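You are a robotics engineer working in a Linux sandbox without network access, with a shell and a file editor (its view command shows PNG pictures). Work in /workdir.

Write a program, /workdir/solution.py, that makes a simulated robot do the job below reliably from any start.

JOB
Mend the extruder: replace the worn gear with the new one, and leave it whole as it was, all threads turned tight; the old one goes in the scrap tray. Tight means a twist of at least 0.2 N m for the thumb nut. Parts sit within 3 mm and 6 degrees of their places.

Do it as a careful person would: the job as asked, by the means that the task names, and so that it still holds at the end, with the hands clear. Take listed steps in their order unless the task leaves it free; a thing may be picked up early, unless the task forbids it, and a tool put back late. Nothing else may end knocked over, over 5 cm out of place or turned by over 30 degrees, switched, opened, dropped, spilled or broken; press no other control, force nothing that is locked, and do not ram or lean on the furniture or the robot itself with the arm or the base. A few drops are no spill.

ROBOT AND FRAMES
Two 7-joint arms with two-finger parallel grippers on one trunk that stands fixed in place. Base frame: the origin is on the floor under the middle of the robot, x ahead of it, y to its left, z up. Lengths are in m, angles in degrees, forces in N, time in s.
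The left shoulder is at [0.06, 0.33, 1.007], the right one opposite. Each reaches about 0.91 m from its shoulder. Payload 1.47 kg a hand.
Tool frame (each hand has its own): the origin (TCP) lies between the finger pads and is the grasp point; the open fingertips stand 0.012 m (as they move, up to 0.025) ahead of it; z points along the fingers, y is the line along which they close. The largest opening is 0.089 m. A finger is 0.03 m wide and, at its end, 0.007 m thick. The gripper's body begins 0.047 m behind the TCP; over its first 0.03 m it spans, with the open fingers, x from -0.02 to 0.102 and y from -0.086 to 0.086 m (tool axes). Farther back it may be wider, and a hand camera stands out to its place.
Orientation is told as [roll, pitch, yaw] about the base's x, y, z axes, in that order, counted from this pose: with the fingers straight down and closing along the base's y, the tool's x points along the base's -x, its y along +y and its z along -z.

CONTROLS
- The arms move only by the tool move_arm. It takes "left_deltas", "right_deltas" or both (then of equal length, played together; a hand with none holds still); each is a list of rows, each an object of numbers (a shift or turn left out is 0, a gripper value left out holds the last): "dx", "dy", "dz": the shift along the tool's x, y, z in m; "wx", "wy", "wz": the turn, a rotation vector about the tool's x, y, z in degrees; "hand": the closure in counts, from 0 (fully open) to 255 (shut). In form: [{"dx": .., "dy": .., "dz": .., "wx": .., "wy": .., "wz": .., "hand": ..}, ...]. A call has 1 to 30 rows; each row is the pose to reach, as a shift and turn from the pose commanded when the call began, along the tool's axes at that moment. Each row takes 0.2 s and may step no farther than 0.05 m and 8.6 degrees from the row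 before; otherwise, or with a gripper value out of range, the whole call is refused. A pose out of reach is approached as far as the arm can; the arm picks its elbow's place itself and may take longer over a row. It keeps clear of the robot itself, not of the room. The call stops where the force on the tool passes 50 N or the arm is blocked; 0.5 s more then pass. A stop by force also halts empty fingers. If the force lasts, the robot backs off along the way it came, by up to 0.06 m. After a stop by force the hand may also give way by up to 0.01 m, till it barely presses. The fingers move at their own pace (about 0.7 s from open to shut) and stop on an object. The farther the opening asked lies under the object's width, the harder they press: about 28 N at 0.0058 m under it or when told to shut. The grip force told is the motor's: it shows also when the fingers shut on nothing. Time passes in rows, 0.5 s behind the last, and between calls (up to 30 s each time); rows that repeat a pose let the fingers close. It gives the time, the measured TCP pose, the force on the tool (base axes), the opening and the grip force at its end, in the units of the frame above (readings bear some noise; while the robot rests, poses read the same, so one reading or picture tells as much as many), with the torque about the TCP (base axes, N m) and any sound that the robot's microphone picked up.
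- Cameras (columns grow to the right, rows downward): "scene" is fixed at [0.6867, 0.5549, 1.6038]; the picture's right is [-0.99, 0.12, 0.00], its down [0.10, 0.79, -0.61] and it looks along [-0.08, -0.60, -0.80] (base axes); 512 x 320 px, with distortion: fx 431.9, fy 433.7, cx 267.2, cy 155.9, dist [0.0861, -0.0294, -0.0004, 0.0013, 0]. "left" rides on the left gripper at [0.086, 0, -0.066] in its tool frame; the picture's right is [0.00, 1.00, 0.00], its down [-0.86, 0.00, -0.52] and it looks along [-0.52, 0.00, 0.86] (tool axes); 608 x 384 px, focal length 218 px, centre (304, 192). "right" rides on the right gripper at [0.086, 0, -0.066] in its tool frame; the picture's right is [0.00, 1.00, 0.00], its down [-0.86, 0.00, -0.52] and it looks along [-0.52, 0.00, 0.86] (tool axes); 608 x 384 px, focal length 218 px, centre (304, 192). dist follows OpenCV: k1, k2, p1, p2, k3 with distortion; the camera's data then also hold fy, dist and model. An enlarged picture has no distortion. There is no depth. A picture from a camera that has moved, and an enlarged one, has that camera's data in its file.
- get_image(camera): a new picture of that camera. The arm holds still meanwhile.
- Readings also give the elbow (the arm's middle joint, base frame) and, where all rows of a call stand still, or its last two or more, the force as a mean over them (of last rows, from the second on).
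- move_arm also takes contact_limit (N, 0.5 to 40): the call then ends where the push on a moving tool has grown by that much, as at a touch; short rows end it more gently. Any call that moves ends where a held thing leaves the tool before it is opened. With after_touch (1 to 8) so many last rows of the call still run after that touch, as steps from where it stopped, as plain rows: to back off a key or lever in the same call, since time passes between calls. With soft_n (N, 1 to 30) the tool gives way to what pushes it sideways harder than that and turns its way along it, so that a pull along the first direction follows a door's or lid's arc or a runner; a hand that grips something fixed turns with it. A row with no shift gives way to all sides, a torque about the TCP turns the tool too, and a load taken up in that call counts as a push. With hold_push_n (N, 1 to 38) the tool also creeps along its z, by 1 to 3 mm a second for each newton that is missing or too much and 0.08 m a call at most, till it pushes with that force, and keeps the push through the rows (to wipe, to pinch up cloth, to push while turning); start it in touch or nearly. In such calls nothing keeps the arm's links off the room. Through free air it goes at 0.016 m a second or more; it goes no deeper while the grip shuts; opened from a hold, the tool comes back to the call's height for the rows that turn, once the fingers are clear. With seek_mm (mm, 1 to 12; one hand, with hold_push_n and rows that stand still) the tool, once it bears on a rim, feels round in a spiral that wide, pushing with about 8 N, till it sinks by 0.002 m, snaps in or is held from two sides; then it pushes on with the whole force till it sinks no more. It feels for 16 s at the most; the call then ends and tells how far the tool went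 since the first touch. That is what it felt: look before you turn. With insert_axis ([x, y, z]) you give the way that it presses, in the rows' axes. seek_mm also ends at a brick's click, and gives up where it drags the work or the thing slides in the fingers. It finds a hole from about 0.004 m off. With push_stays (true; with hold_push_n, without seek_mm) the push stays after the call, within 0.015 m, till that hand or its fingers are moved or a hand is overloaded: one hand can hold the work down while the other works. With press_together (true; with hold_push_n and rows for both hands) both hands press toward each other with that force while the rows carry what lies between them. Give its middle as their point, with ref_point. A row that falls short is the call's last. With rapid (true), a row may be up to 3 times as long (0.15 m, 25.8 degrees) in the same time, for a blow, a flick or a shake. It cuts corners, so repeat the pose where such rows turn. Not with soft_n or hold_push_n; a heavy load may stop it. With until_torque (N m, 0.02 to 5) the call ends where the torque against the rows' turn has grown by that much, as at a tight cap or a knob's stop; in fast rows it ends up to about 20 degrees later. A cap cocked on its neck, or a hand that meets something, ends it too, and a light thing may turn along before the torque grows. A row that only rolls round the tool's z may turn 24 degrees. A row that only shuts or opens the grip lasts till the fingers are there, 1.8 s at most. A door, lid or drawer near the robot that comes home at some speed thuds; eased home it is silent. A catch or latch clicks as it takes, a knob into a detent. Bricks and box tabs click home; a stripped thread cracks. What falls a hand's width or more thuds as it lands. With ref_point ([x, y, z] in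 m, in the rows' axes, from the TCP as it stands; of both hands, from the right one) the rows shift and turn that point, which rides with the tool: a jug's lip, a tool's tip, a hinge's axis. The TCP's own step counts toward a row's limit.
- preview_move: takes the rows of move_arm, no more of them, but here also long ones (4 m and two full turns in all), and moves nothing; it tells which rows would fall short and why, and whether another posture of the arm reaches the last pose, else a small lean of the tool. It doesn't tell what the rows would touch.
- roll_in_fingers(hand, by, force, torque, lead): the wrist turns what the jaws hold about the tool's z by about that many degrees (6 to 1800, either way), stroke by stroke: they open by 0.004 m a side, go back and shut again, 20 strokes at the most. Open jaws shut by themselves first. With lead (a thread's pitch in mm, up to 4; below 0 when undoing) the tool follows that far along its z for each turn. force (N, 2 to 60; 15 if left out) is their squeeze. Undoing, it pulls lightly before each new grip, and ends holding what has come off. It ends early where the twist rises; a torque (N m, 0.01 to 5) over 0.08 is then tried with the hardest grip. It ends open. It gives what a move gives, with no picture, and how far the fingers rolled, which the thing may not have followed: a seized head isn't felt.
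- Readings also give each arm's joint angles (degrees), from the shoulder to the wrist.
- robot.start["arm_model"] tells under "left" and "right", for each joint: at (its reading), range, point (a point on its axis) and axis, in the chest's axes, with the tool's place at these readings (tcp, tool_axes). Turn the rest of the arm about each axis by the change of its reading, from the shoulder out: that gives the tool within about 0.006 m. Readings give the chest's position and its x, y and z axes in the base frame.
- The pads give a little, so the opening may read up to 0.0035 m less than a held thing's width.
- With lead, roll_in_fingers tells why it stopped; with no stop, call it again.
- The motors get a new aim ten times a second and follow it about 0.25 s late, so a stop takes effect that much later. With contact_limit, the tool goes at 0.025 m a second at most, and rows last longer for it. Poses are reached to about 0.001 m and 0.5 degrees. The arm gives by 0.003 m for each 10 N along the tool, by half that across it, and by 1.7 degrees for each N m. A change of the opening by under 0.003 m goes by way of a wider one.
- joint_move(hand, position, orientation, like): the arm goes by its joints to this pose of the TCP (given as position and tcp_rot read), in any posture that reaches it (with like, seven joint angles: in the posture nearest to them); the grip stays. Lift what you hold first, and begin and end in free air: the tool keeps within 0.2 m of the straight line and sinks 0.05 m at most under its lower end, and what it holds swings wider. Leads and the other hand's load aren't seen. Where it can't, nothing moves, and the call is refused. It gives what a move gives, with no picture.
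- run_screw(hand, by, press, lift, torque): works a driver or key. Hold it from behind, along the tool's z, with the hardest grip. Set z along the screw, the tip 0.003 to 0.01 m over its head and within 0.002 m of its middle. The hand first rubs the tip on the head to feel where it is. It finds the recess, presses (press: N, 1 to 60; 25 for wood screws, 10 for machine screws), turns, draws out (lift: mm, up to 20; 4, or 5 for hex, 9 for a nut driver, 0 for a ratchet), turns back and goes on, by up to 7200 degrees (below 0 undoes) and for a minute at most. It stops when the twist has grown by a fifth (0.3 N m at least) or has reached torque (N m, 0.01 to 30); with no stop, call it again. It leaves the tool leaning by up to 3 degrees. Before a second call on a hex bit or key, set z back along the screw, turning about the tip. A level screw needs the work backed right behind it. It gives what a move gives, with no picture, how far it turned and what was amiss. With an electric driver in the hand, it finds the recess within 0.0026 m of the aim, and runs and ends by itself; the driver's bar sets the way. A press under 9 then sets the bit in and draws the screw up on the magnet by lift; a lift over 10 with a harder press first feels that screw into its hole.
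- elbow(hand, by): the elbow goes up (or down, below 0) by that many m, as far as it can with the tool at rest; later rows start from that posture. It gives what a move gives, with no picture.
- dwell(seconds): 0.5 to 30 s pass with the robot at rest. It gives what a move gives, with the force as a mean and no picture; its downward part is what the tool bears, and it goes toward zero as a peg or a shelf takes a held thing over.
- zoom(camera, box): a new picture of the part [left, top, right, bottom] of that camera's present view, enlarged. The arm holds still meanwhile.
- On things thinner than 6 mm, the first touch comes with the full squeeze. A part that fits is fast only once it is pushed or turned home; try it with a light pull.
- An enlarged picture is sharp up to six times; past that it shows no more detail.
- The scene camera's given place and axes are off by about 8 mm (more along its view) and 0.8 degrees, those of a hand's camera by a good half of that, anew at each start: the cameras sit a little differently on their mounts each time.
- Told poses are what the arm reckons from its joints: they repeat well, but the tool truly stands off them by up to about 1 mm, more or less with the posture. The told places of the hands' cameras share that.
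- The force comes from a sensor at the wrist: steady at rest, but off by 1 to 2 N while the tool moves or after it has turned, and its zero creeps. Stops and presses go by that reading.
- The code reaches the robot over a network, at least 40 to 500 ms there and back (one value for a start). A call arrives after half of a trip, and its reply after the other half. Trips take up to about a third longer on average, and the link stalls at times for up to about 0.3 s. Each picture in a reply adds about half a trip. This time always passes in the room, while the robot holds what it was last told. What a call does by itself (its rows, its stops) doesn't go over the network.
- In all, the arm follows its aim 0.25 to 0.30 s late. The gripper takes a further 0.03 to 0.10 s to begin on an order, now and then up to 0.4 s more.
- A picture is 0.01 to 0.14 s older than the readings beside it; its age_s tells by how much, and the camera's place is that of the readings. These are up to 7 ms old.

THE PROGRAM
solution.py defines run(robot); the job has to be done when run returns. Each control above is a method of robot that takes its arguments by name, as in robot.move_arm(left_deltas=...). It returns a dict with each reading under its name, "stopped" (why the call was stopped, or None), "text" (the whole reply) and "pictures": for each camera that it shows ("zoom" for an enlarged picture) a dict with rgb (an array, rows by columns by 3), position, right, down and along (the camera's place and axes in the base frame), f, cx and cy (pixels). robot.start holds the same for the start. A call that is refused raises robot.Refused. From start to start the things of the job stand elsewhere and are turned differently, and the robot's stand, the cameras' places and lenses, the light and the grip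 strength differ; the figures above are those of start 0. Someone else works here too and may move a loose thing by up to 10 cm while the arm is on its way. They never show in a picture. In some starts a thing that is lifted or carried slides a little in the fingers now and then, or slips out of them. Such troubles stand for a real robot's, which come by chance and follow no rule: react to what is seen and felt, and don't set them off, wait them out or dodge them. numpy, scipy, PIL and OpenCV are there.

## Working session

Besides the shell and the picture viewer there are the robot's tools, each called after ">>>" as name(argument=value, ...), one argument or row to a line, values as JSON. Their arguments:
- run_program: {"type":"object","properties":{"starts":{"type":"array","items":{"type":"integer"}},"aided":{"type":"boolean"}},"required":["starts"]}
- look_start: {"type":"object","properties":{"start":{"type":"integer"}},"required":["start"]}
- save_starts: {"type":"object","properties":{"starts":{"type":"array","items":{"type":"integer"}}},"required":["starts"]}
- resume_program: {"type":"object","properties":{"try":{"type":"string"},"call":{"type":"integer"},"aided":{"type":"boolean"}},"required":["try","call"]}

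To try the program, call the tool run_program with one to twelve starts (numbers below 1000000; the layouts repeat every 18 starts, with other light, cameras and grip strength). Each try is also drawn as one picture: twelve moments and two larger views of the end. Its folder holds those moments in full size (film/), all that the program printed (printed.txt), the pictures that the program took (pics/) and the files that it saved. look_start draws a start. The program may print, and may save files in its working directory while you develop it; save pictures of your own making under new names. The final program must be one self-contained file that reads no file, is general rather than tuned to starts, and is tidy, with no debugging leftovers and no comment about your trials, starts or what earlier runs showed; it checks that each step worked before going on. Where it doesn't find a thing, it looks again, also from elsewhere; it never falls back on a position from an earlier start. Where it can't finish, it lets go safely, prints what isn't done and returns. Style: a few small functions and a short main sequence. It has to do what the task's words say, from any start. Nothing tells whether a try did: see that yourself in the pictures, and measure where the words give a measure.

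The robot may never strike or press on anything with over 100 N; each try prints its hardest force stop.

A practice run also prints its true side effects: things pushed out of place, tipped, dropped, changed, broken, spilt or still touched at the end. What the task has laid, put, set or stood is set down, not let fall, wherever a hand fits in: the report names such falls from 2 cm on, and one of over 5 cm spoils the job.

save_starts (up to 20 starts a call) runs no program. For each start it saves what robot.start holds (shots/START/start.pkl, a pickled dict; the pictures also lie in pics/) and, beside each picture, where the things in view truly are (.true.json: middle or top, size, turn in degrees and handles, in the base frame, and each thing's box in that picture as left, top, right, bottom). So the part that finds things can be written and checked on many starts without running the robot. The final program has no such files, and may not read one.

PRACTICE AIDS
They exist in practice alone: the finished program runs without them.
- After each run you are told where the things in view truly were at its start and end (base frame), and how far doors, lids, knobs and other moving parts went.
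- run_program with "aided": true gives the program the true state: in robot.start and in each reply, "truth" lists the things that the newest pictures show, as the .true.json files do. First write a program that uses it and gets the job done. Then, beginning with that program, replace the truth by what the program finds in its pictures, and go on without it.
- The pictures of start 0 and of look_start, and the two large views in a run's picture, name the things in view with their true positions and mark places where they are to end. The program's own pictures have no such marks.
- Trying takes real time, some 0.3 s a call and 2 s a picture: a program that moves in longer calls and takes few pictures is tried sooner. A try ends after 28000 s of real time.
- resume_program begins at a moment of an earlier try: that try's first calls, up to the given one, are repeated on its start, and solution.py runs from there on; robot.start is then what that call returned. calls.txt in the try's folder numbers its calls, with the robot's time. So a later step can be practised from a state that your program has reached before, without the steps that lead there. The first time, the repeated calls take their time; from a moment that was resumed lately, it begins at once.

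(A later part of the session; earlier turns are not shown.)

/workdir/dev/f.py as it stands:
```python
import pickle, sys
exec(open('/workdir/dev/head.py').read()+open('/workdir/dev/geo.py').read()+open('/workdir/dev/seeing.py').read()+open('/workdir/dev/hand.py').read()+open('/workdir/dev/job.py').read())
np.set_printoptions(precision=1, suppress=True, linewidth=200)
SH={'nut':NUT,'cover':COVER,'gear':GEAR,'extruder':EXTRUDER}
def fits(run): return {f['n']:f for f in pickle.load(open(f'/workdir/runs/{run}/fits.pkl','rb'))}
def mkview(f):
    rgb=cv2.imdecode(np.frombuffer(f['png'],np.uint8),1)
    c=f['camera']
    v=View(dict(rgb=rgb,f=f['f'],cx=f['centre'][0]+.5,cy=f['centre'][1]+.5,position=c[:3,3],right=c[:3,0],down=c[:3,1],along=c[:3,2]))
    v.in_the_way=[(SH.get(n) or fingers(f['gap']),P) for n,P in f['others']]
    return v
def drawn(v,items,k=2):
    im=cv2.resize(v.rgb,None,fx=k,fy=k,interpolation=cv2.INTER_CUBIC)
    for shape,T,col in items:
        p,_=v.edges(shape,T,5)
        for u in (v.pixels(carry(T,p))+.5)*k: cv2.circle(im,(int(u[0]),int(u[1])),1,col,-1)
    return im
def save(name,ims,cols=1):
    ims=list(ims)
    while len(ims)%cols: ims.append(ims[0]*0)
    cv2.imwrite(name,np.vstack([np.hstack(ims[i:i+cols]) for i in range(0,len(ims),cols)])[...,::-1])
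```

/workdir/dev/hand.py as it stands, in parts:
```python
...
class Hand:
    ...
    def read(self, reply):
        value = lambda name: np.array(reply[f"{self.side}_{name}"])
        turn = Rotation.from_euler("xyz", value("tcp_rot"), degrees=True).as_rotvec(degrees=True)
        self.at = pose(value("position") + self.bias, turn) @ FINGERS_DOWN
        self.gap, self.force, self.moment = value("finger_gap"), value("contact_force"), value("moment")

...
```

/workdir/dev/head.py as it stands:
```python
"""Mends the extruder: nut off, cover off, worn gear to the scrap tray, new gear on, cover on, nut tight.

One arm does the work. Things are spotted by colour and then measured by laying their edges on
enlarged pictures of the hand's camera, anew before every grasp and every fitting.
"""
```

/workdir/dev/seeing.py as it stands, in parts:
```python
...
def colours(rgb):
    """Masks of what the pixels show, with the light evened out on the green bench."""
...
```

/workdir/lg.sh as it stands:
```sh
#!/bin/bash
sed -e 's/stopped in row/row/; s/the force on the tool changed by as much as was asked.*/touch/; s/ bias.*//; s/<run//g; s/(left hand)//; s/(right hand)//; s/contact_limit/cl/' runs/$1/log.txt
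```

View /workdir/runs/008_start5/film.png

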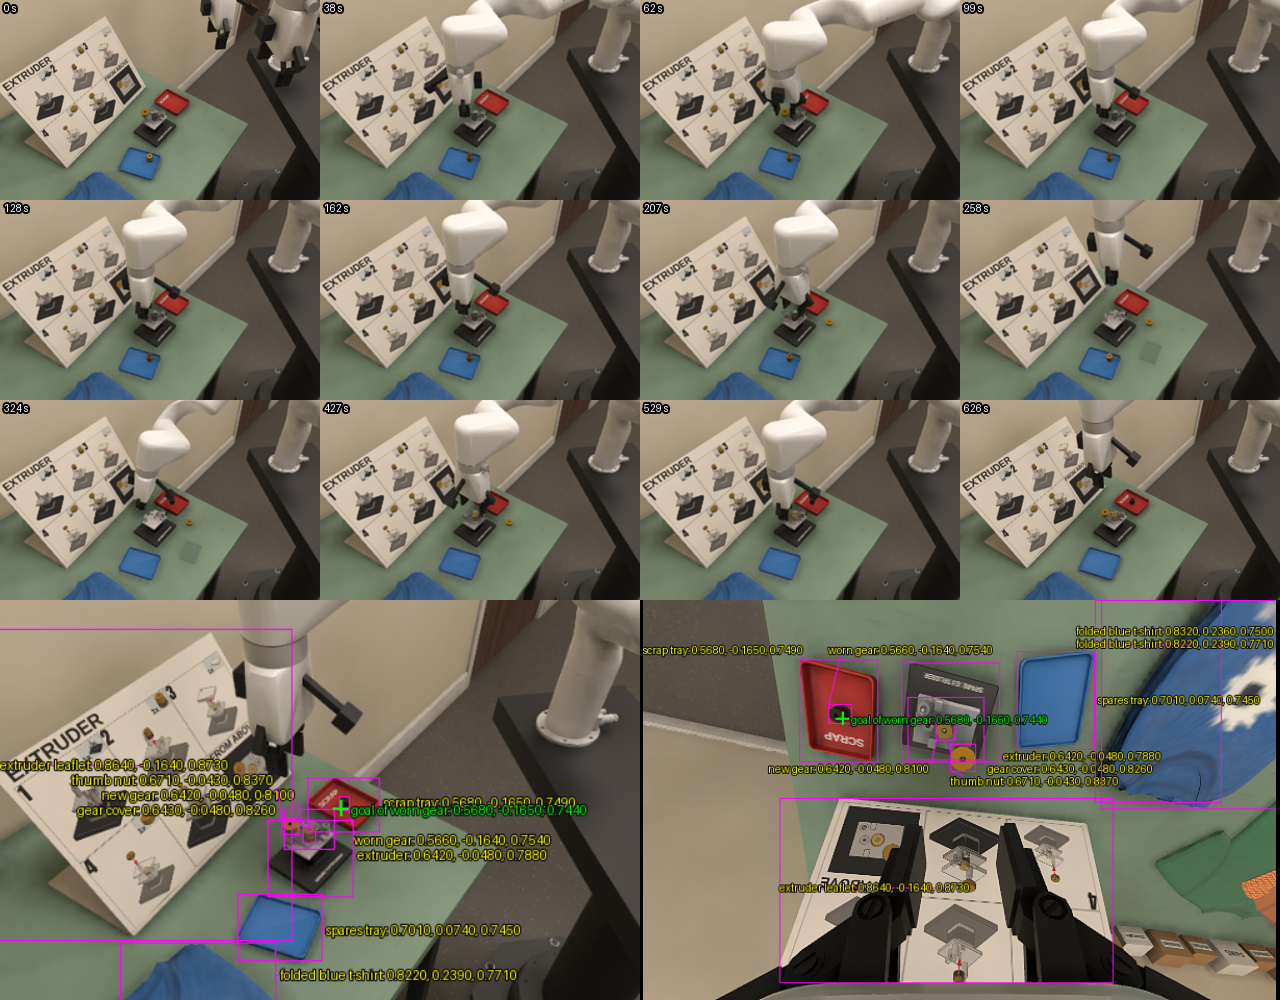

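```bash
cd /workdir; ls runs/008_start1/pics | head -8; ls runs/008_start1/pics | grep -v zoom | tr '\n' ' '; python3 - <<'E'
exec(open('/workdir/dev/f.py').read())
import glob,json
from PIL import Image
def load(p):
    d=json.load(open(p.replace('.png','.json'))); d['rgb']=np.array(Image.open(p).convert('RGB')); return d
ims=[]
for s in (1,0,5,2):
    ps=[p for p in sorted(glob.glob(f'/workdir/runs/008_start{s}/pics/*.png')) if 'zoom' not in p and 'scene' not in p]
    print(ps)
E
```

```text
000_left.json
000_left.png
000_right.json
000_right.png
000_scene.json
000_scene.png
005_zoom.json
005_zoom.png
000_left.json 000_left.png 000_right.json 000_right.png 000_scene.json 000_scene.png 007_left.json 007_left.png 011_left.json 011_left.png 094_left.json 094_left.png 119_left.json 119_left.png 146_left.json 146_left.png 170_left.json 170_left.png ['/workdir/runs/008_start1/pics/000_left.png', '/workdir/runs/008_start1/pics/000_right.png', '/workdir/runs/008_start1/pics/007_left.png', '/workdir/runs/008_start1/pics/011_left.png', '/workdir/runs/008_start1/pics/094_left.png', '/workdir/runs/008_start1/pics/119_left.png', '/workdir/runs/008_start1/pics/146_left.png', '/workdir/runs/008_start1/pics/170_left.png']
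['/workdir/runs/008_start0/pics/000_left.png', '/workdir/runs/008_start0/pics/000_right.png', '/workdir/runs/008_start0/pics/007_left.png', '/workdir/runs/008_start0/pics/011_left.png', '/workdir/runs/008_start0/pics/094_left.png', '/workdir/runs/008_start0/pics/119_left.png', '/workdir/runs/008_start0/pics/145_left.png']
['/workdir/runs/008_start5/pics/000_left.png', '/workdir/runs/008_start5/pics/000_right.png', '/workdir/runs/008_start5/pics/007_right.png', '/workdir/runs/008_start5/pics/011_right.png', '/workdir/runs/008_start5/pics/095_right.png', '/workdir/runs/008_start5/pics/120_right.png', '/workdir/runs/008_start5/pics/146_right.png', '/workdir/runs/008_start5/pics/170_right.png']
['/workdir/runs/008_start2/pics/000_left.png', '/workdir/runs/008_start2/pics/000_right.png', '/workdir/runs/008_start2/pics/007_left.png', '/workdir/runs/008_start2/pics/011_left.png', '/workdir/runs/008_start2/pics/098_left.png', '/workdir/runs/008_start2/pics/123_left.png', '/workdir/runs/008_start2/pics/149_left.png', '/workdir/runs/008_start2/pics/173_left.png']
```

```bash
cd /workdir; cat >> dev/f.py <<'E'
import glob,json
from PIL import Image
def load(p):
    d=json.load(open(p.replace('.png','.json'))); d['rgb']=np.array(Image.open(p).convert('RGB')); return d
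E
python3 - <<'E'
exec(open('/workdir/dev/f.py').read())
ims=[]
for p in ['1/pics/146_left','0/pics/145_left','5/pics/146_right','2/pics/149_left']:
    d=load(f'/workdir/runs/008_start{p}.png'); m=colours(d['rgb'])
    o=d['rgb']//3
    for k,c in dict(bench=(0,90,0),red=(200,0,0),blue=(0,0,200),brass=(255,200,0),dark=(120,0,120),tinted=(0,255,255)).items(): o[m[k]]=c
    ims+=[d['rgb'],o]
save('/workdir/s1.png',ims,2)
E
```

```text
(no output)
```

View /workdir/s1.png

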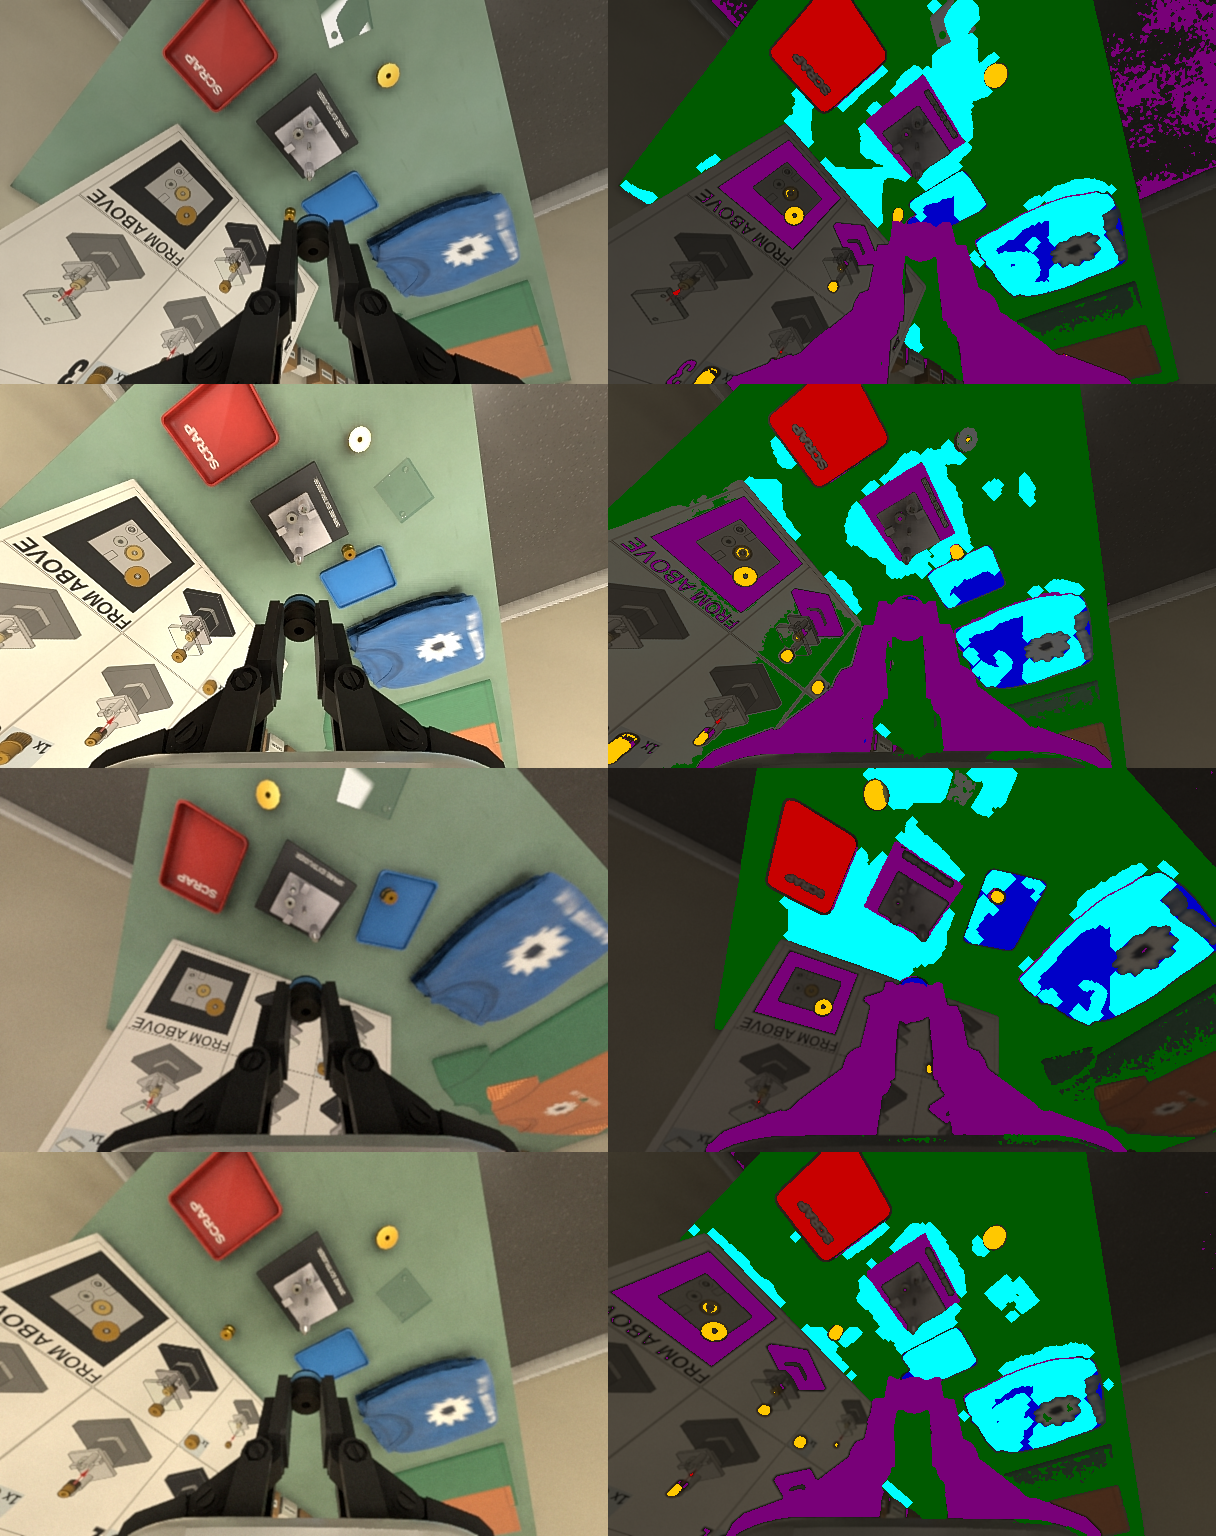

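```bash
cd /workdir; ./lg.sh 008_start0 | sed -n '/^  #15[5-9] /,/^  #176 /p' | cut -c1-210 | grep -v extruder; python3 -c "
import json;d=json.load(open('shots/5/pics/000_scene.true.json'));print([t for t in (d if isinstance(d,list) else d['things']) if 'spares' in t['name']])"; for s in 0 5 2; do ./lg.sh 008_start$s | grep "start_nut\|lower<fit" | grep -v "FIT\|travel\|line_up" | cut -c1-170; done
```

```text
  #155 t290 feel<travel<hover<approach n7 h {'cl': 8} p[608.5 184.1 803.3] r[0.0, 0.1, 59.9] F[0.0, 0.1, -0.2] Mz0.0 gap66.0
FIT #156 cover sight<hover<approach share 0.95 at [608.5 185.1 743.2] yaw -119.8 lean 0.0 moved [0.4 0.9 0.1] intool [-1.1  1.  59.7] true ([0.607, 0.185, 0.744], -120.0, 0) cpu 0.8
  #157 t295 feel<approach<take<line_up n10 h {'cl': 5} p[607.5 185.4 775.2] r[0.0, 0.1, 59.9] F[0.1, -0.2, 0.1] Mz0.0 gap66.0
  #158 t297 feel<approach<take<line_up n5 h {'cl': 5} p[607.5 185.6 763.4] r[0.0, 0.1, 59.9] F[0.1, -0.3, 0.1] Mz-0.01 gap66.0
  #159 t298 grip<close_on<take<line_up<fit n2 h255  p[607.6 185.5 763.4] r[-0.1, 0.1, 59.9] F[0.6, -0.5, 0.1] Mz0.0 gap52.1
  #160 t301 feel<lower<lift<take n7 h {'cl': 5} p[607.4 185.8 781. ] r[-0.1, 0.1, 59.9] F[-0.2, -0.2, -1.1] Mz0.0 gap52.1
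FIT #161 cover sight_held<lift<take<line_up share 0.82 at [608.3 185.6 760.4] yaw -120.0 lean 1.1 moved [-0.1 -0.  -0.6] intool [-0.3  0.  20.4] true ([0.607, 0.185, 0.762], -120.0, 0) cpu 1.3
  #162 t304 travel<line_up<fit n3 h  p[608.  184.9 894.8] r[0.0, 0.1, 59.9] F[-0.5, 0.2, -0.8] Mz0.0 gap52.1
  #163 t305 travel<line_up<fit n4 h  p[678.8  58.  895.9] r[0.0, 0.7, 44.7] F[-0.7, 0.0, -0.5] Mz-0.01 gap52.1
  #164 t307 feel<travel<line_up<fit n6 h {'cl': 8} p[677.8  57.  877.8] r[0.1, 0.8, 44.7] F[0.1, 0.3, 0.1] Mz0.0 gap52.1
FIT #166 cover sight_held<line_up<fit share 0.74 at [678.   56.6 857. ] yaw -135.3 lean 1.3 moved [-0.2 -0.1 -0.1] intool [-0.1  0.1 20.5] true ([0.677, 0.057, 0.859], -135.0, 1) cpu 0.8
  #167 t311 feel<line_up<fit n5 h {'cl': 5} p[678.1  57.9 864.8] r[1.2, 0.3, 44.7] F[0.2, 0.0, -0.1] Mz0.0 gap52.1
FIT #169 cover sight_held<line_up<fit share 0.67 at [678.5  58.2 843.3] yaw -135.5 lean 2.2 moved [ 0.2  0.2 -0.1] intool [-0.4  0.1 20.6] true ([0.677, 0.058, 0.845], -135.0, 1) cpu 0.8
  #170 t316 feel<lower<fit n7 h {'cl': 6} p[678.8  57.9 845.8] r[1.2, 0.4, 44.7] F[0.6, 0.3, 2.3] Mz0.0 gap52.1
FIT #171 cover sight_held<fit share 0.57 at [678.7  57.2 826.2] yaw -134.3 lean 2.0 moved [-0.3 -1.1  1.3] intool [ 0.6 -0.4 19.3] true ([0.678, 0.058, 0.827], -135.0, 1) cpu 1.1
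  #172 t318 grip<let_go<fit n2 h65  p[678.7  57.9 842.7] r[1.2, 0.4, 44.7] F[0.6, 0.1, 0.0] Mz0.0 gap66.0
  #173 t320 rise<let_go<fit n3 h  p[678.   58.1 872.8] r[1.2, 0.4, 44.7] F[0.2, 0.0, 0.2] Mz0.0 gap66.0
FIT #176 cover sight<check_seated<fit share 0.75 at [679.   57.7 825.3] yaw -135.1 lean 0.0 moved [ 0.2  0.4 -0.9] intool [-0.6 -1.3 47.4] true ([0.678, 0.058, 0.826], -135.0, 0) cpu 0.5
  #177 t324 travel<hover<approach n1 h  p[678.5  57.9 894.5] r[1.2, 0.4, 44.7] F[0.2, 0.5, -0.1] Mz0.0 gap66.0
  #178 t326 travel<hover<approach n3 h142  p[568.1  99.5 895. ] r[0.2, -0.1, 45.2] F[0.2, 0.0, 0.0] Mz0.0 gap38.9
  #179 t331 feel<travel<hover<approach n24 h {'cl': 8} p[568.5 100.  823. ] r[0.4, -0.1, 45.2] F[-0.7, 0.1, 0.2] Mz0.0 gap38.9
  #180 t333 feel<travel<hover<approach n5 h {'cl': 8} p[568.9  99.7 808. ] r[0.4, -0.1, 45.2] F[0.7, -0.1, -0.2] Mz0.0 gap38.9
FIT #181 nut sight<hover<approach share 0.95 at [568.5  99.3 746.4] yaw -134.5 lean 0.0 moved [-0.1 -0.  -0.3] intool [ 0.7  0.1 61.2] true ([0.568, 0.1, 0.747], -135.0, 0) cpu 1.3
  #182 t337 feel<approach<take<line_up n9 h {'cl': 5} p[568.5  99.8 784.2] r[0.3, -0.1, 45.2] F[0.4, 0.1, -0.2] Mz0.0 gap38.9
  #183 t339 feel<approach<take<line_up n6 h {'cl': 5} p[568.7  99.8 767.8] r[0.3, -0.1, 45.2] F[0.0, 0.1, -0.3] Mz0.0 gap38.9
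  #184 t340 grip<close_on<take<line_up<start_n n2 h255  p[568.5  99.9 767.8] r[0.3, -0.1, 45.2] F[0.0, 0.0, -0.2] Mz0.0 gap26.1
  #185 t342 feel<lower<lift<take n4 h {'cl': 5} p[568.3 100.4 777.9] r[0.3, -0.1, 45.2] F[-0.3, 0.3, -0.1] Mz0.0 gap26.1
FIT #186 nut sight_held<lift<take<line_up share 0.91 at [568.2  99.6 756.5] yaw -134.0 lean 1.3 moved [-0.1  0.  -0.1] intool [ 0.5  0.1 21.1] true ([0.568, 0.1, 0.757], -135.0, 1) cpu 1.2
  #187 t345 travel<line_up<start_nut n3 h  p[568.1  99.9 895.6] r[0.3, -0.1, 45.2] F[0.3, 0.3, 0.0] Mz-0.01 gap26.1
  #188 t350 travel<line_up<start_nut n22 h  p[706.3  61.9 894.9] r[-0.8, 0.6, -146.0] F[0.1, 0.1, -0.2] Mz0.04 gap26.1
  #189 t352 feel<travel<line_up<start_nut n5 h {'cl': 8} p[706.3  61.3 882.4] r[-0.8, 0.6, -146.1] F[0.0, 0.0, 0.1] Mz0.0 gap26.1
FIT #191 nut sight_held<line_up<start_nut share 0.91 at [708.   62.5 860.7] yaw 34.9 lean 0.1 moved [ 0.1 -0.   0. ] intool [ 0.6  0.1 21. ] true ([0.707, 0.063, 0.862], 34.0, 1) cpu 1.1
  #192 t356 feel<line_up<start_nut n5 h {'cl': 5} p[705.6  60.7 868. ] r[-0.8, 0.6, -146.1] F[-0.3, 0.1, -0.9] Mz0.01 gap26.1
FIT #194 nut sight_held<line_up<start_nut share 0.90 at [707.4  62.5 846.3] yaw 34.9 lean 0.2 moved [-0. -0. -0.] intool [ 0.6  0.1 21. ] true ([0.707, 0.063, 0.847], 34.0, 1) cpu 1.2
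  #195 t360 feel<lower<start_nut n5 h {'cl': 3} p[705.8  61.7 862.9] r[-0.8, 0.6, -146.1] F[0.2, 0.0, 0.0] Mz0.01 gap26.1 STOP row 4 : touch
  #196 t361 rise<start_nut n1 h  p[705.8  61.7 862.9] r[-0.8, 0.6, -146.1] F[0.1, 0.2, 1.6] Mz0.01 gap26.1
  #197 t366 start_nut<<module> n24 h  p[707.3  63.2 862.1] r[-0.6, 0.6, 33.5] F[0.2, 2.7, 2.3] Mz-0.06 gap26.1
  #198 t368 start_nut<<module> n3 h  p[707.4  62.9 862. ] r[-0.7, 0.4, 11.1] F[4.4, 1.8, 0.6] Mz-0.02 gap26.1
  #199 t369 rise<start_nut n1 h  p[707.5  62.9 861.9] r[-0.6, 0.5, 11.0] F[1.3, 2.6, 0.4] Mz-0.04 gap26.1
  #200 t370 on_thread<start_nut n7 h {'cl': 3} p[707.5  62.9 861.9] r[-0.6, 0.5, 11.0] F[1.2, 1.0, 0.7] Mz-0.02 gap26.1 STOP row 2 : touch
  #201 t371 on_thread<start_nut n1 h  p[707.5  63.  861.9] r[-0.8, 0.8, 11.6] F[4.3, 0.4, -2.3] Mz-0.02 gap26.1
  #202 t372 grip<regrip_nut<tighten_nut n2 h142  p[706.5  62.1 862.9] r[-0.7, 0.7, 11.6] F[-0.4, -0.3, 0.0] Mz0.0 gap39.6
  #203 t376 roll<regrip_nut<tighten_nut n15 h  p[707.1  62.9 861.9] r[-1.1, -0.7, -67.0] F[-0.3, -0.1, 0.7] Mz0.02 gap39.6
FIT #204 nut sight<regrip_nut<tighten_nut share 0.99 at [707.3  62.6 840.9] yaw -167.4 lean 0.0 moved [-0.7 -1.2  0.7] intool [ 0.5  0.5 20.6] true ([0.707, 0.063, 0.842], -168.0, 0) cpu 0.7
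  #205 t378 regrip_nut<tighten_nut n1 h  p[706.   61.8 862.8] r[-0.1, 0.0, -67.3] F[-0.1, 0.1, 0.4] Mz0.03 gap39.6
  #206 t379 grip<close_on<regrip_nut<tighten_n n2 h255  p[707.1  61.7 863.4] r[0.0, -0.1, -67.3] F[2.7, 0.1, 0.0] Mz0.02 gap25.7
  #207 t382 roll<turn_nut<tighten_nut n14 h {'until_torque': 0.2} p[705.9  62.1 862.6] r[0.1, 0.0, 22.7] F[0.3, 2.9, 0.5] Mz-0.02 gap24.1
  #208 t384 grip<regrip_nut<tighten_nut n2 h142  p[706.4  61.4 862.1] r[0.2, 0.0, 22.7] F[0.1, -0.5, 0.2] Mz-0.02 gap39.3
  #209 t388 roll<regrip_nut<tighten_nut n14 h  p[705.4  61.1 862.3] r[-0.1, -0.2, -67.2] F[0.0, -0.1, 0.5] Mz0.0 gap39.3
FIT #210 nut sight<regrip_nut<tighten_nut share 0.97 at [707.1  63.1 840.3] yaw -88.8 lean 0.0 moved [-0.1  0.5  0.1] intool [ 0.8  1.2 21.2] true ([0.707, 0.063, 0.841], -89.0, 0) cpu 0.7
  #211 t389 regrip_nut<tighten_nut n1 h  p[706.   62.4 861.7] r[-0.1, -0.1, -67.3] F[0.0, 0.4, 0.2] Mz0.0 gap39.3
  #212 t391 grip<close_on<regrip_nut<tighten_n n2 h255  p[706.7  62.6 861.9] r[0.0, -0.2, -67.3] F[2.6, 0.5, 0.4] Mz0.01 gap24.1
  #213 t394 roll<turn_nut<tighten_nut n14 h {'until_torque': 0.2} p[706.6  62.6 861.2] r[0.0, 0.0, 22.4] F[-0.3, 0.5, -0.2] Mz-0.02 gap24.1
  #214 t396 grip<regrip_nut<tighten_nut n2 h142  p[706.6  62.6 861.3] r[0.0, 0.0, 22.9] F[0.0, -0.2, 0.0] Mz-0.02 gap39.3
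  #215 t399 roll<regrip_nut<tighten_nut n14 h  p[706.4  62.1 861.1] r[-0.2, -0.2, -67.3] F[-0.2, -0.2, 0.3] Mz0.0 gap39.3
FIT #216 nut sight<regrip_nut<tighten_nut share 0.98 at [707.2  63.  839.6] yaw 0.7 lean 0.0 moved [ 0.1 -0.1  0. ] intool [ 0.1  0.2 21.2] true ([0.707, 0.063, 0.84], 1.0, 0) cpu 0.6
  #217 t401 regrip_nut<tighten_nut n1 h  p[706.5  62.3 861.4] r[-0.2, -0.2, -67.6] F[0.0, -0.2, 0.4] Mz0.0 gap39.3
  #218 t402 grip<close_on<regrip_nut<tighten_n n2 h255  p[706.8  62.4 861.5] r[-0.1, -0.2, -67.5] F[1.3, -0.1, 0.4] Mz0.0 gap24.1
  #219 t406 roll<turn_nut<tighten_nut n14 h {'until_torque': 0.2} p[706.9  62.7 860.8] r[0.1, -0.3, 22.3] F[3.1, 1.4, -0.9] Mz0.0 gap24.1
  #220 t407 grip<regrip_nut<tighten_nut n2 h142  p[706.7  62.1 859.9] r[0.3, 0.2, 22.7] F[0.2, 0.2, -0.3] Mz-0.02 gap39.3
  #221 t411 roll<regrip_nut<tighten_nut n14 h  p[706.1  62.3 860.2] r[0.0, -0.2, -67.0] F[0.1, 0.1, -0.3] Mz0.01 gap39.3
FIT #222 nut sight<regrip_nut<tighten_nut share 0.97 at [707.4  63.2 838.6] yaw 90.4 lean 0.0 moved [ 0.2  0.2 -0.2] intool [-0.1  0.3 21.4] true ([0.707, 0.063, 0.839], 90.0, 0) cpu 0.6
  #223 t412 regrip_nut<tighten_nut n1 h  p[706.3  62.4 860.4] r[0.0, -0.2, -67.3] F[0.2, 0.3, 0.1] Mz0.0 gap39.3
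  #224 t414 grip<close_on<regrip_nut<tighten_n n2 h255  p[706.7  62.7 860.6] r[0.1, -0.2, -67.3] F[2.5, 0.9, 0.0] Mz0.0 gap24.1
  #225 t417 roll<turn_nut<tighten_nut n14 h {'until_torque': 0.2} p[707.   62.7 859.9] r[0.0, 0.1, 22.3] F[0.0, 0.9, 2.1] Mz0.0 gap24.1
  #226 t419 grip<regrip_nut<tighten_nut n2 h142  p[706.8  62.7 859.4] r[0.0, 0.0, 22.9] F[-0.1, -0.3, -0.7] Mz-0.02 gap39.3
  #227 t422 roll<regrip_nut<tighten_nut n14 h  p[706.4  62.  858.9] r[-0.3, -0.2, -67.3] F[-0.1, -0.1, -0.3] Mz0.0 gap39.3
FIT #228 nut sight<regrip_nut<tighten_nut share 0.97 at [707.1  63.2 838. ] yaw -179.9 lean 0.0 moved [-0.4 -0.1  0.1] intool [ 0.   0.5 20.2] true ([0.707, 0.063, 0.839], -180.0, 0) cpu 0.8
  #229 t424 regrip_nut<tighten_nut n1 h  p[706.6  62.3 859.2] r[-0.2, -0.2, -67.4] F[0.0, 0.1, -0.4] Mz0.0 gap39.3
  #230 t425 grip<close_on<regrip_nut<tighten_n n2 h255  p[707.   62.8 860.3] r[-0.2, -0.2, -67.4] F[1.6, 0.3, -0.2] Mz0.01 gap24.1
  #231 t429 roll<turn_nut<tighten_nut n14 h {'until_torque': 0.2} p[707.2  62.8 859.3] r[0.1, 0.0, 22.7] F[0.5, 2.1, 0.6] Mz0.0 gap24.1
  #232 t430 grip<regrip_nut<tighten_nut n2 h142  p[706.6  62.2 859.2] r[0.1, 0.0, 22.7] F[-0.1, -0.5, 0.1] Mz-0.02 gap39.3
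  #233 t434 roll<regrip_nut<tighten_nut n14 h  p[706.3  62.1 859.1] r[-0.2, -0.1, -67.4] F[0.1, -0.4, 0.2] Mz0.0 gap39.3
FIT #234 nut sight<regrip_nut<tighten_nut share 0.97 at [707.   63.2 837.1] yaw -89.4 lean 0.0 moved [-0.   0.1 -0.1] intool [ 0.3  0.4 21.2] true ([0.707, 0.063, 0.838], -90.0, 0) cpu 0.7
  #235 t436 regrip_nut<tighten_nut n1 h  p[706.4  62.4 858.8] r[-0.2, -0.1, -67.5] F[0.0, -0.5, -0.3] Mz0.0 gap39.3
  #236 t437 grip<close_on<regrip_nut<tighten_n n2 h255  p[706.8  62.6 858.8] r[-0.2, -0.1, -67.5] F[1.8, -0.3, -0.4] Mz-0.01 gap24.1
  #237 t438 rise<tighten_nut n1 h  p[706.8  62.6 858.8] r[-0.2, -0.1, -67.5] F[-1.2, 0.7, 5.0] Mz0.02 gap24.1
  #238 t441 roll<turn_nut<tighten_nut n10 h {'until_torque': 0.32} p[706.6  62.5 858.7] r[-0.1, -0.1, -97.4] F[0.0, 1.3, 5.8] Mz0.03 gap24.1
  #239 t444 roll<turn_nut<tighten_nut n10 h {'until_torque': 0.32} p[706.4  62.5 858.7] r[-0.1, 0.1, -127.1] F[-0.9, 1.1, 6.3] Mz0.03 gap24.1
  #240 t446 roll<turn_nut<tighten_nut n10 h {'until_torque': 0.32} p[706.5  62.6 858.7] r[0.0, 0.1, -157.4] F[0.0, 1.1, 5.1] Mz0.02 gap24.1
  #241 t449 roll<turn_nut<tighten_nut n10 h {'until_torque': 0.32} p[706.4  62.8 858.6] r[0.0, 0.0, 172.8] F[-1.3, 1.8, 5.6] Mz0.01 gap24.1
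  #242 t452 roll<turn_nut<tighten_nut n10 h {'until_torque': 0.32} p[706.4  63.1 858.5] r[0.0, 0.1, 142.6] F[-0.7, 1.1, 5.1] Mz-0.01 gap24.1
  #243 t454 roll<turn_nut<tighten_nut n10 h {'until_torque': 0.32} p[706.6  63.4 858.3] r[0.0, 0.0, 112.7] F[-1.0, 2.5, 4.6] Mz0.02 gap24.1
  #244 t457 roll<turn_nut<tighten_nut n10 h {'until_torque': 0.32} p[706.8  63.3 858.2] r[0.0, -0.2, 82.9] F[-1.5, 2.1, 5.2] Mz0.0 gap24.1
  #245 t460 roll<turn_nut<tighten_nut n10 h {'until_torque': 0.32} p[707.1  63.2 858.1] r[0.2, -0.1, 52.7] F[-1.5, 1.5, 4.6] Mz0.01 gap24.1
  #246 t462 roll<turn_nut<tighten_nut n10 h {'until_torque': 0.32} p[707.1  63.1 858. ] r[0.1, -0.2, 22.8] F[-1.7, 1.6, 5.0] Mz0.01 gap24.1
  #247 t463 rise<tighten_nut n1 h  p[707.1  63.1 858. ] r[0.1, -0.2, 22.8] F[0.3, 1.0, 0.7] Mz0.0 gap24.1
  #248 t465 grip<regrip_nut<tighten_nut n2 h142  p[706.7  62.3 857.6] r[0.3, 0.2, 22.8] F[0.2, 0.2, -0.2] Mz-0.02 gap39.3
  #249 t468 roll<regrip_nut<tighten_nut n14 h  p[706.5  62.4 857.3] r[0.0, 0.0, -67.3] F[0.6, -0.1, 0.0] Mz0.0 gap39.3
FIT #250 nut sight<regrip_nut<tighten_nut share 0.98 at [707.3  63.1 836.5] yaw 0.6 lean 0.0 moved [ 0.3 -0.1  0.2] intool [ 0.2  0.4 20.4] true ([0.707, 0.063, 0.837], 1.0, 0) cpu 0.8
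  #251 t470 regrip_nut<tighten_nut n1 h  p[706.6  62.5 858.6] r[0.0, 0.0, -67.4] F[0.0, 0.4, 0.2] Mz0.01 gap39.3
  #252 t472 grip<close_on<regrip_nut<tighten_n n2 h255  p[706.9  62.6 858.7] r[0.0, -0.1, -67.4] F[1.3, 0.5, 0.3] Mz0.0 gap24.1
  #253 t473 rise<tighten_nut n1 h  p[706.9  62.6 858.7] r[0.0, -0.1, -67.4] F[-1.8, 1.4, 5.5] Mz0.02 gap24.1
  #254 t476 roll<turn_nut<tighten_nut n10 h {'until_torque': 0.32} p[706.7  62.6 858.6] r[0.0, 0.0, -97.3] F[-0.8, 0.8, 5.5] Mz0.04 gap24.1
  #255 t478 roll<turn_nut<tighten_nut n10 h {'until_torque': 0.32} p[706.5  62.6 858.6] r[0.0, 0.2, -127.3] F[-1.5, 1.3, 5.3] Mz0.04 gap24.1
  #256 t481 roll<turn_nut<tighten_nut n10 h {'until_torque': 0.32} p[706.5  62.8 858.4] r[0.0, 0.0, -157.0] F[-1.8, 1.2, 5.6] Mz0.19 gap24.1
  #257 t484 roll<turn_nut<tighten_nut n10 h {'until_torque': 0.32} p[707.2  62.8 856.9] r[0.0, 0.0, 173.0] F[0.9, 0.1, 3.3] Mz0.15 gap26.1
  #258 t487 roll<turn_nut<tighten_nut n10 h {'until_torque': 0.32} p[707.6  62.3 855.2] r[0.0, 0.0, 143.5] F[-0.1, 1.1, 3.3] Mz0.45 gap24.4
  #259 t488 grip<tighten_nut<<module> n2 h142  p[707.1  62.6 854.3] r[0.1, 0.0, 142.8] F[-0.2, 1.1, 0.9] Mz0.0 gap39.3
  #260 t490 rise<tighten_nut n3 h  p[707.2  63.9 887.8] r[0.0, 0.0, 142.8] F[0.4, 0.0, -0.6] Mz0.0 gap39.3
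FIT #262 nut sight<check_seated<tighten_nut share 0.99 at [707.5  62.9 836.6] yaw -131.6 lean 0.0 moved [ 0.7 -1.4  0.5] intool [-0.6  0.2 51.7] true ([0.707, 0.063, 0.837], -101.0, 0) cpu 0.6
  #263 t494 <module> n3 h  p[683.7  72.5 987.7] r[0.0, 0.0, 142.8] F[-0.1, 0.1, -0.2] Mz0.0 gap39.3
[]
  #145 t271 feel<lower<fit n9 h {'cl': 6} p[679.   57.7 835.8] r[0.3, 0.6, 24.5] F[-3.3, 0.9, 4.4] Mz0.0 gap18.2
  #170 t316 feel<lower<fit n7 h {'cl': 6} p[678.8  57.9 845.8] r[1.2, 0.4, 44.7] F[0.6, 0.3, 2.3] Mz0.0 gap52.1
  #195 t360 feel<lower<start_nut n5 h {'cl': 3} p[705.8  61.7 862.9] r[-0.8, 0.6, -146.1] F[0.2, 0.0, 0.0] Mz0.01 gap26.1 STOP row 4 : touch
  #196 t361 rise<start_nut n1 h  p[705.8  61.7 862.9] r[-0.8, 0.6, -146.1] F[0.1, 0.2, 1.6] Mz0.01 gap26.1
  #197 t366 start_nut<<module> n24 h  p[707.3  63.2 862.1] r[-0.6, 0.6, 33.5] F[0.2, 2.7, 2.3] Mz-0.06 gap26.1
  #198 t368 start_nut<<module> n3 h  p[707.4  62.9 862. ] r[-0.7, 0.4, 11.1] F[4.4, 1.8, 0.6] Mz-0.02 gap26.1
  #199 t369 rise<start_nut n1 h  p[707.5  62.9 861.9] r[-0.6, 0.5, 11.0] F[1.3, 2.6, 0.4] Mz-0.04 gap26.1
  #200 t370 on_thread<start_nut n7 h {'cl': 3} p[707.5  62.9 861.9] r[-0.6, 0.5, 11.0] F[1.2, 1.0, 0.7] Mz-0.02 gap26.1 STOP row 2 : touch
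  #201 t371 on_thread<start_nut n1 h  p[707.5  63.  861.9] r[-0.8, 0.8, 11.6] F[4.3, 0.4, -2.3] Mz-0.02 gap26.1
  #166 t373 feel<lower<fit n9 h {'cl': 6} p[642.3 -48.1 835.9] r[-0.3, -0.4, -155.0] F[-2.2, -1.2, 4.8] Mz0.01 gap17.6
  #191 t423 feel<lower<fit n8 h {'cl': 6} p[642.3 -47.2 844.5] r[0.2, -0.1, -134.8] F[-1.0, -0.7, 3.6] Mz0.02 gap52.0
  #219 t479 feel<lower<start_nut n5 h {'cl': 3} p[669.8 -42.6 862.9] r[-0.4, -0.4, -15.8] F[1.0, 0.1, -1.7] Mz-0.01 gap26.0 STOP row 4 : touch
  #220 t481 rise<start_nut n1 h  p[669.7 -42.6 862.9] r[-0.4, -0.4, -15.9] F[2.6, 0.2, 0.3] Mz-0.01 gap26.0
  #221 t487 start_nut<<module> n24 h  p[672.2 -43.5 862.6] r[-0.6, -0.6, 164.3] F[1.2, -0.6, -2.3] Mz0.01 gap26.0
  #222 t490 start_nut<<module> n14 h  p[670.7 -44.3 862.3] r[-0.1, -0.6, 59.1] F[3.1, -0.4, 0.5] Mz0.02 gap26.0
  #223 t492 rise<start_nut n1 h  p[670.7 -44.2 862.3] r[-0.2, -0.5, 59.1] F[4.4, -0.5, -2.1] Mz0.0 gap26.0
  #224 t494 on_thread<start_nut n7 h {'cl': 3} p[670.7 -44.2 862.3] r[-0.2, -0.5, 58.9] F[1.8, -0.1, 1.2] Mz-0.02 gap26.0 STOP row 6 : touch
  #225 t495 on_thread<start_nut n1 h  p[670.6 -44.2 862.3] r[-0.3, -0.5, 59.4] F[4.1, 0.4, -0.1] Mz-0.02 gap26.0
  #169 t340 feel<lower<fit n9 h {'cl': 6} p[607.2  59.3 835.1] r[-0.1, 0.4, 24.9] F[-0.1, -0.1, 0.4] Mz0.0 gap17.8 STOP row 9 : touch
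  #194 t387 feel<lower<fit n8 h {'cl': 6} p[607.5  59.1 844.3] r[-0.5, 0.1, 44.9] F[0.9, 0.6, 3.9] Mz-0.01 gap52.2
  #219 t436 feel<lower<start_nut n5 h {'cl': 3} p[635.7  64.8 862. ] r[0.5, 0.0, 145.4] F[1.9, -1.1, -0.8] Mz0.02 gap25.9 STOP row 3 : touch
  #220 t437 rise<start_nut n1 h  p[635.7  64.8 862. ] r[0.5, 0.0, 145.4] F[-0.2, 0.0, 2.1] Mz0.02 gap25.9
  #221 t442 start_nut<<module> n18 h  p[637.1  64.2 861.3] r[0.2, -0.2, 10.5] F[2.2, -0.6, 1.9] Mz0.01 gap25.9
  #222 t443 rise<start_nut n1 h  p[637.2  64.1 861.2] r[0.3, -0.2, 10.4] F[4.0, -1.5, -0.8] Mz0.0 gap25.9
  #223 t445 on_thread<start_nut n7 h {'cl': 3} p[636.6  65.2 861.2] r[0.4, -0.1, 10.3] F[0.3, 1.4, 1.5] Mz-0.01 gap25.9 STOP row 6 : touch
  #224 t446 on_thread<start_nut n1 h  p[636.6  65.2 861.2] r[0.4, -0.2, 10.4] F[1.8, 2.8, -0.8] Mz-0.03 gap25.9
```

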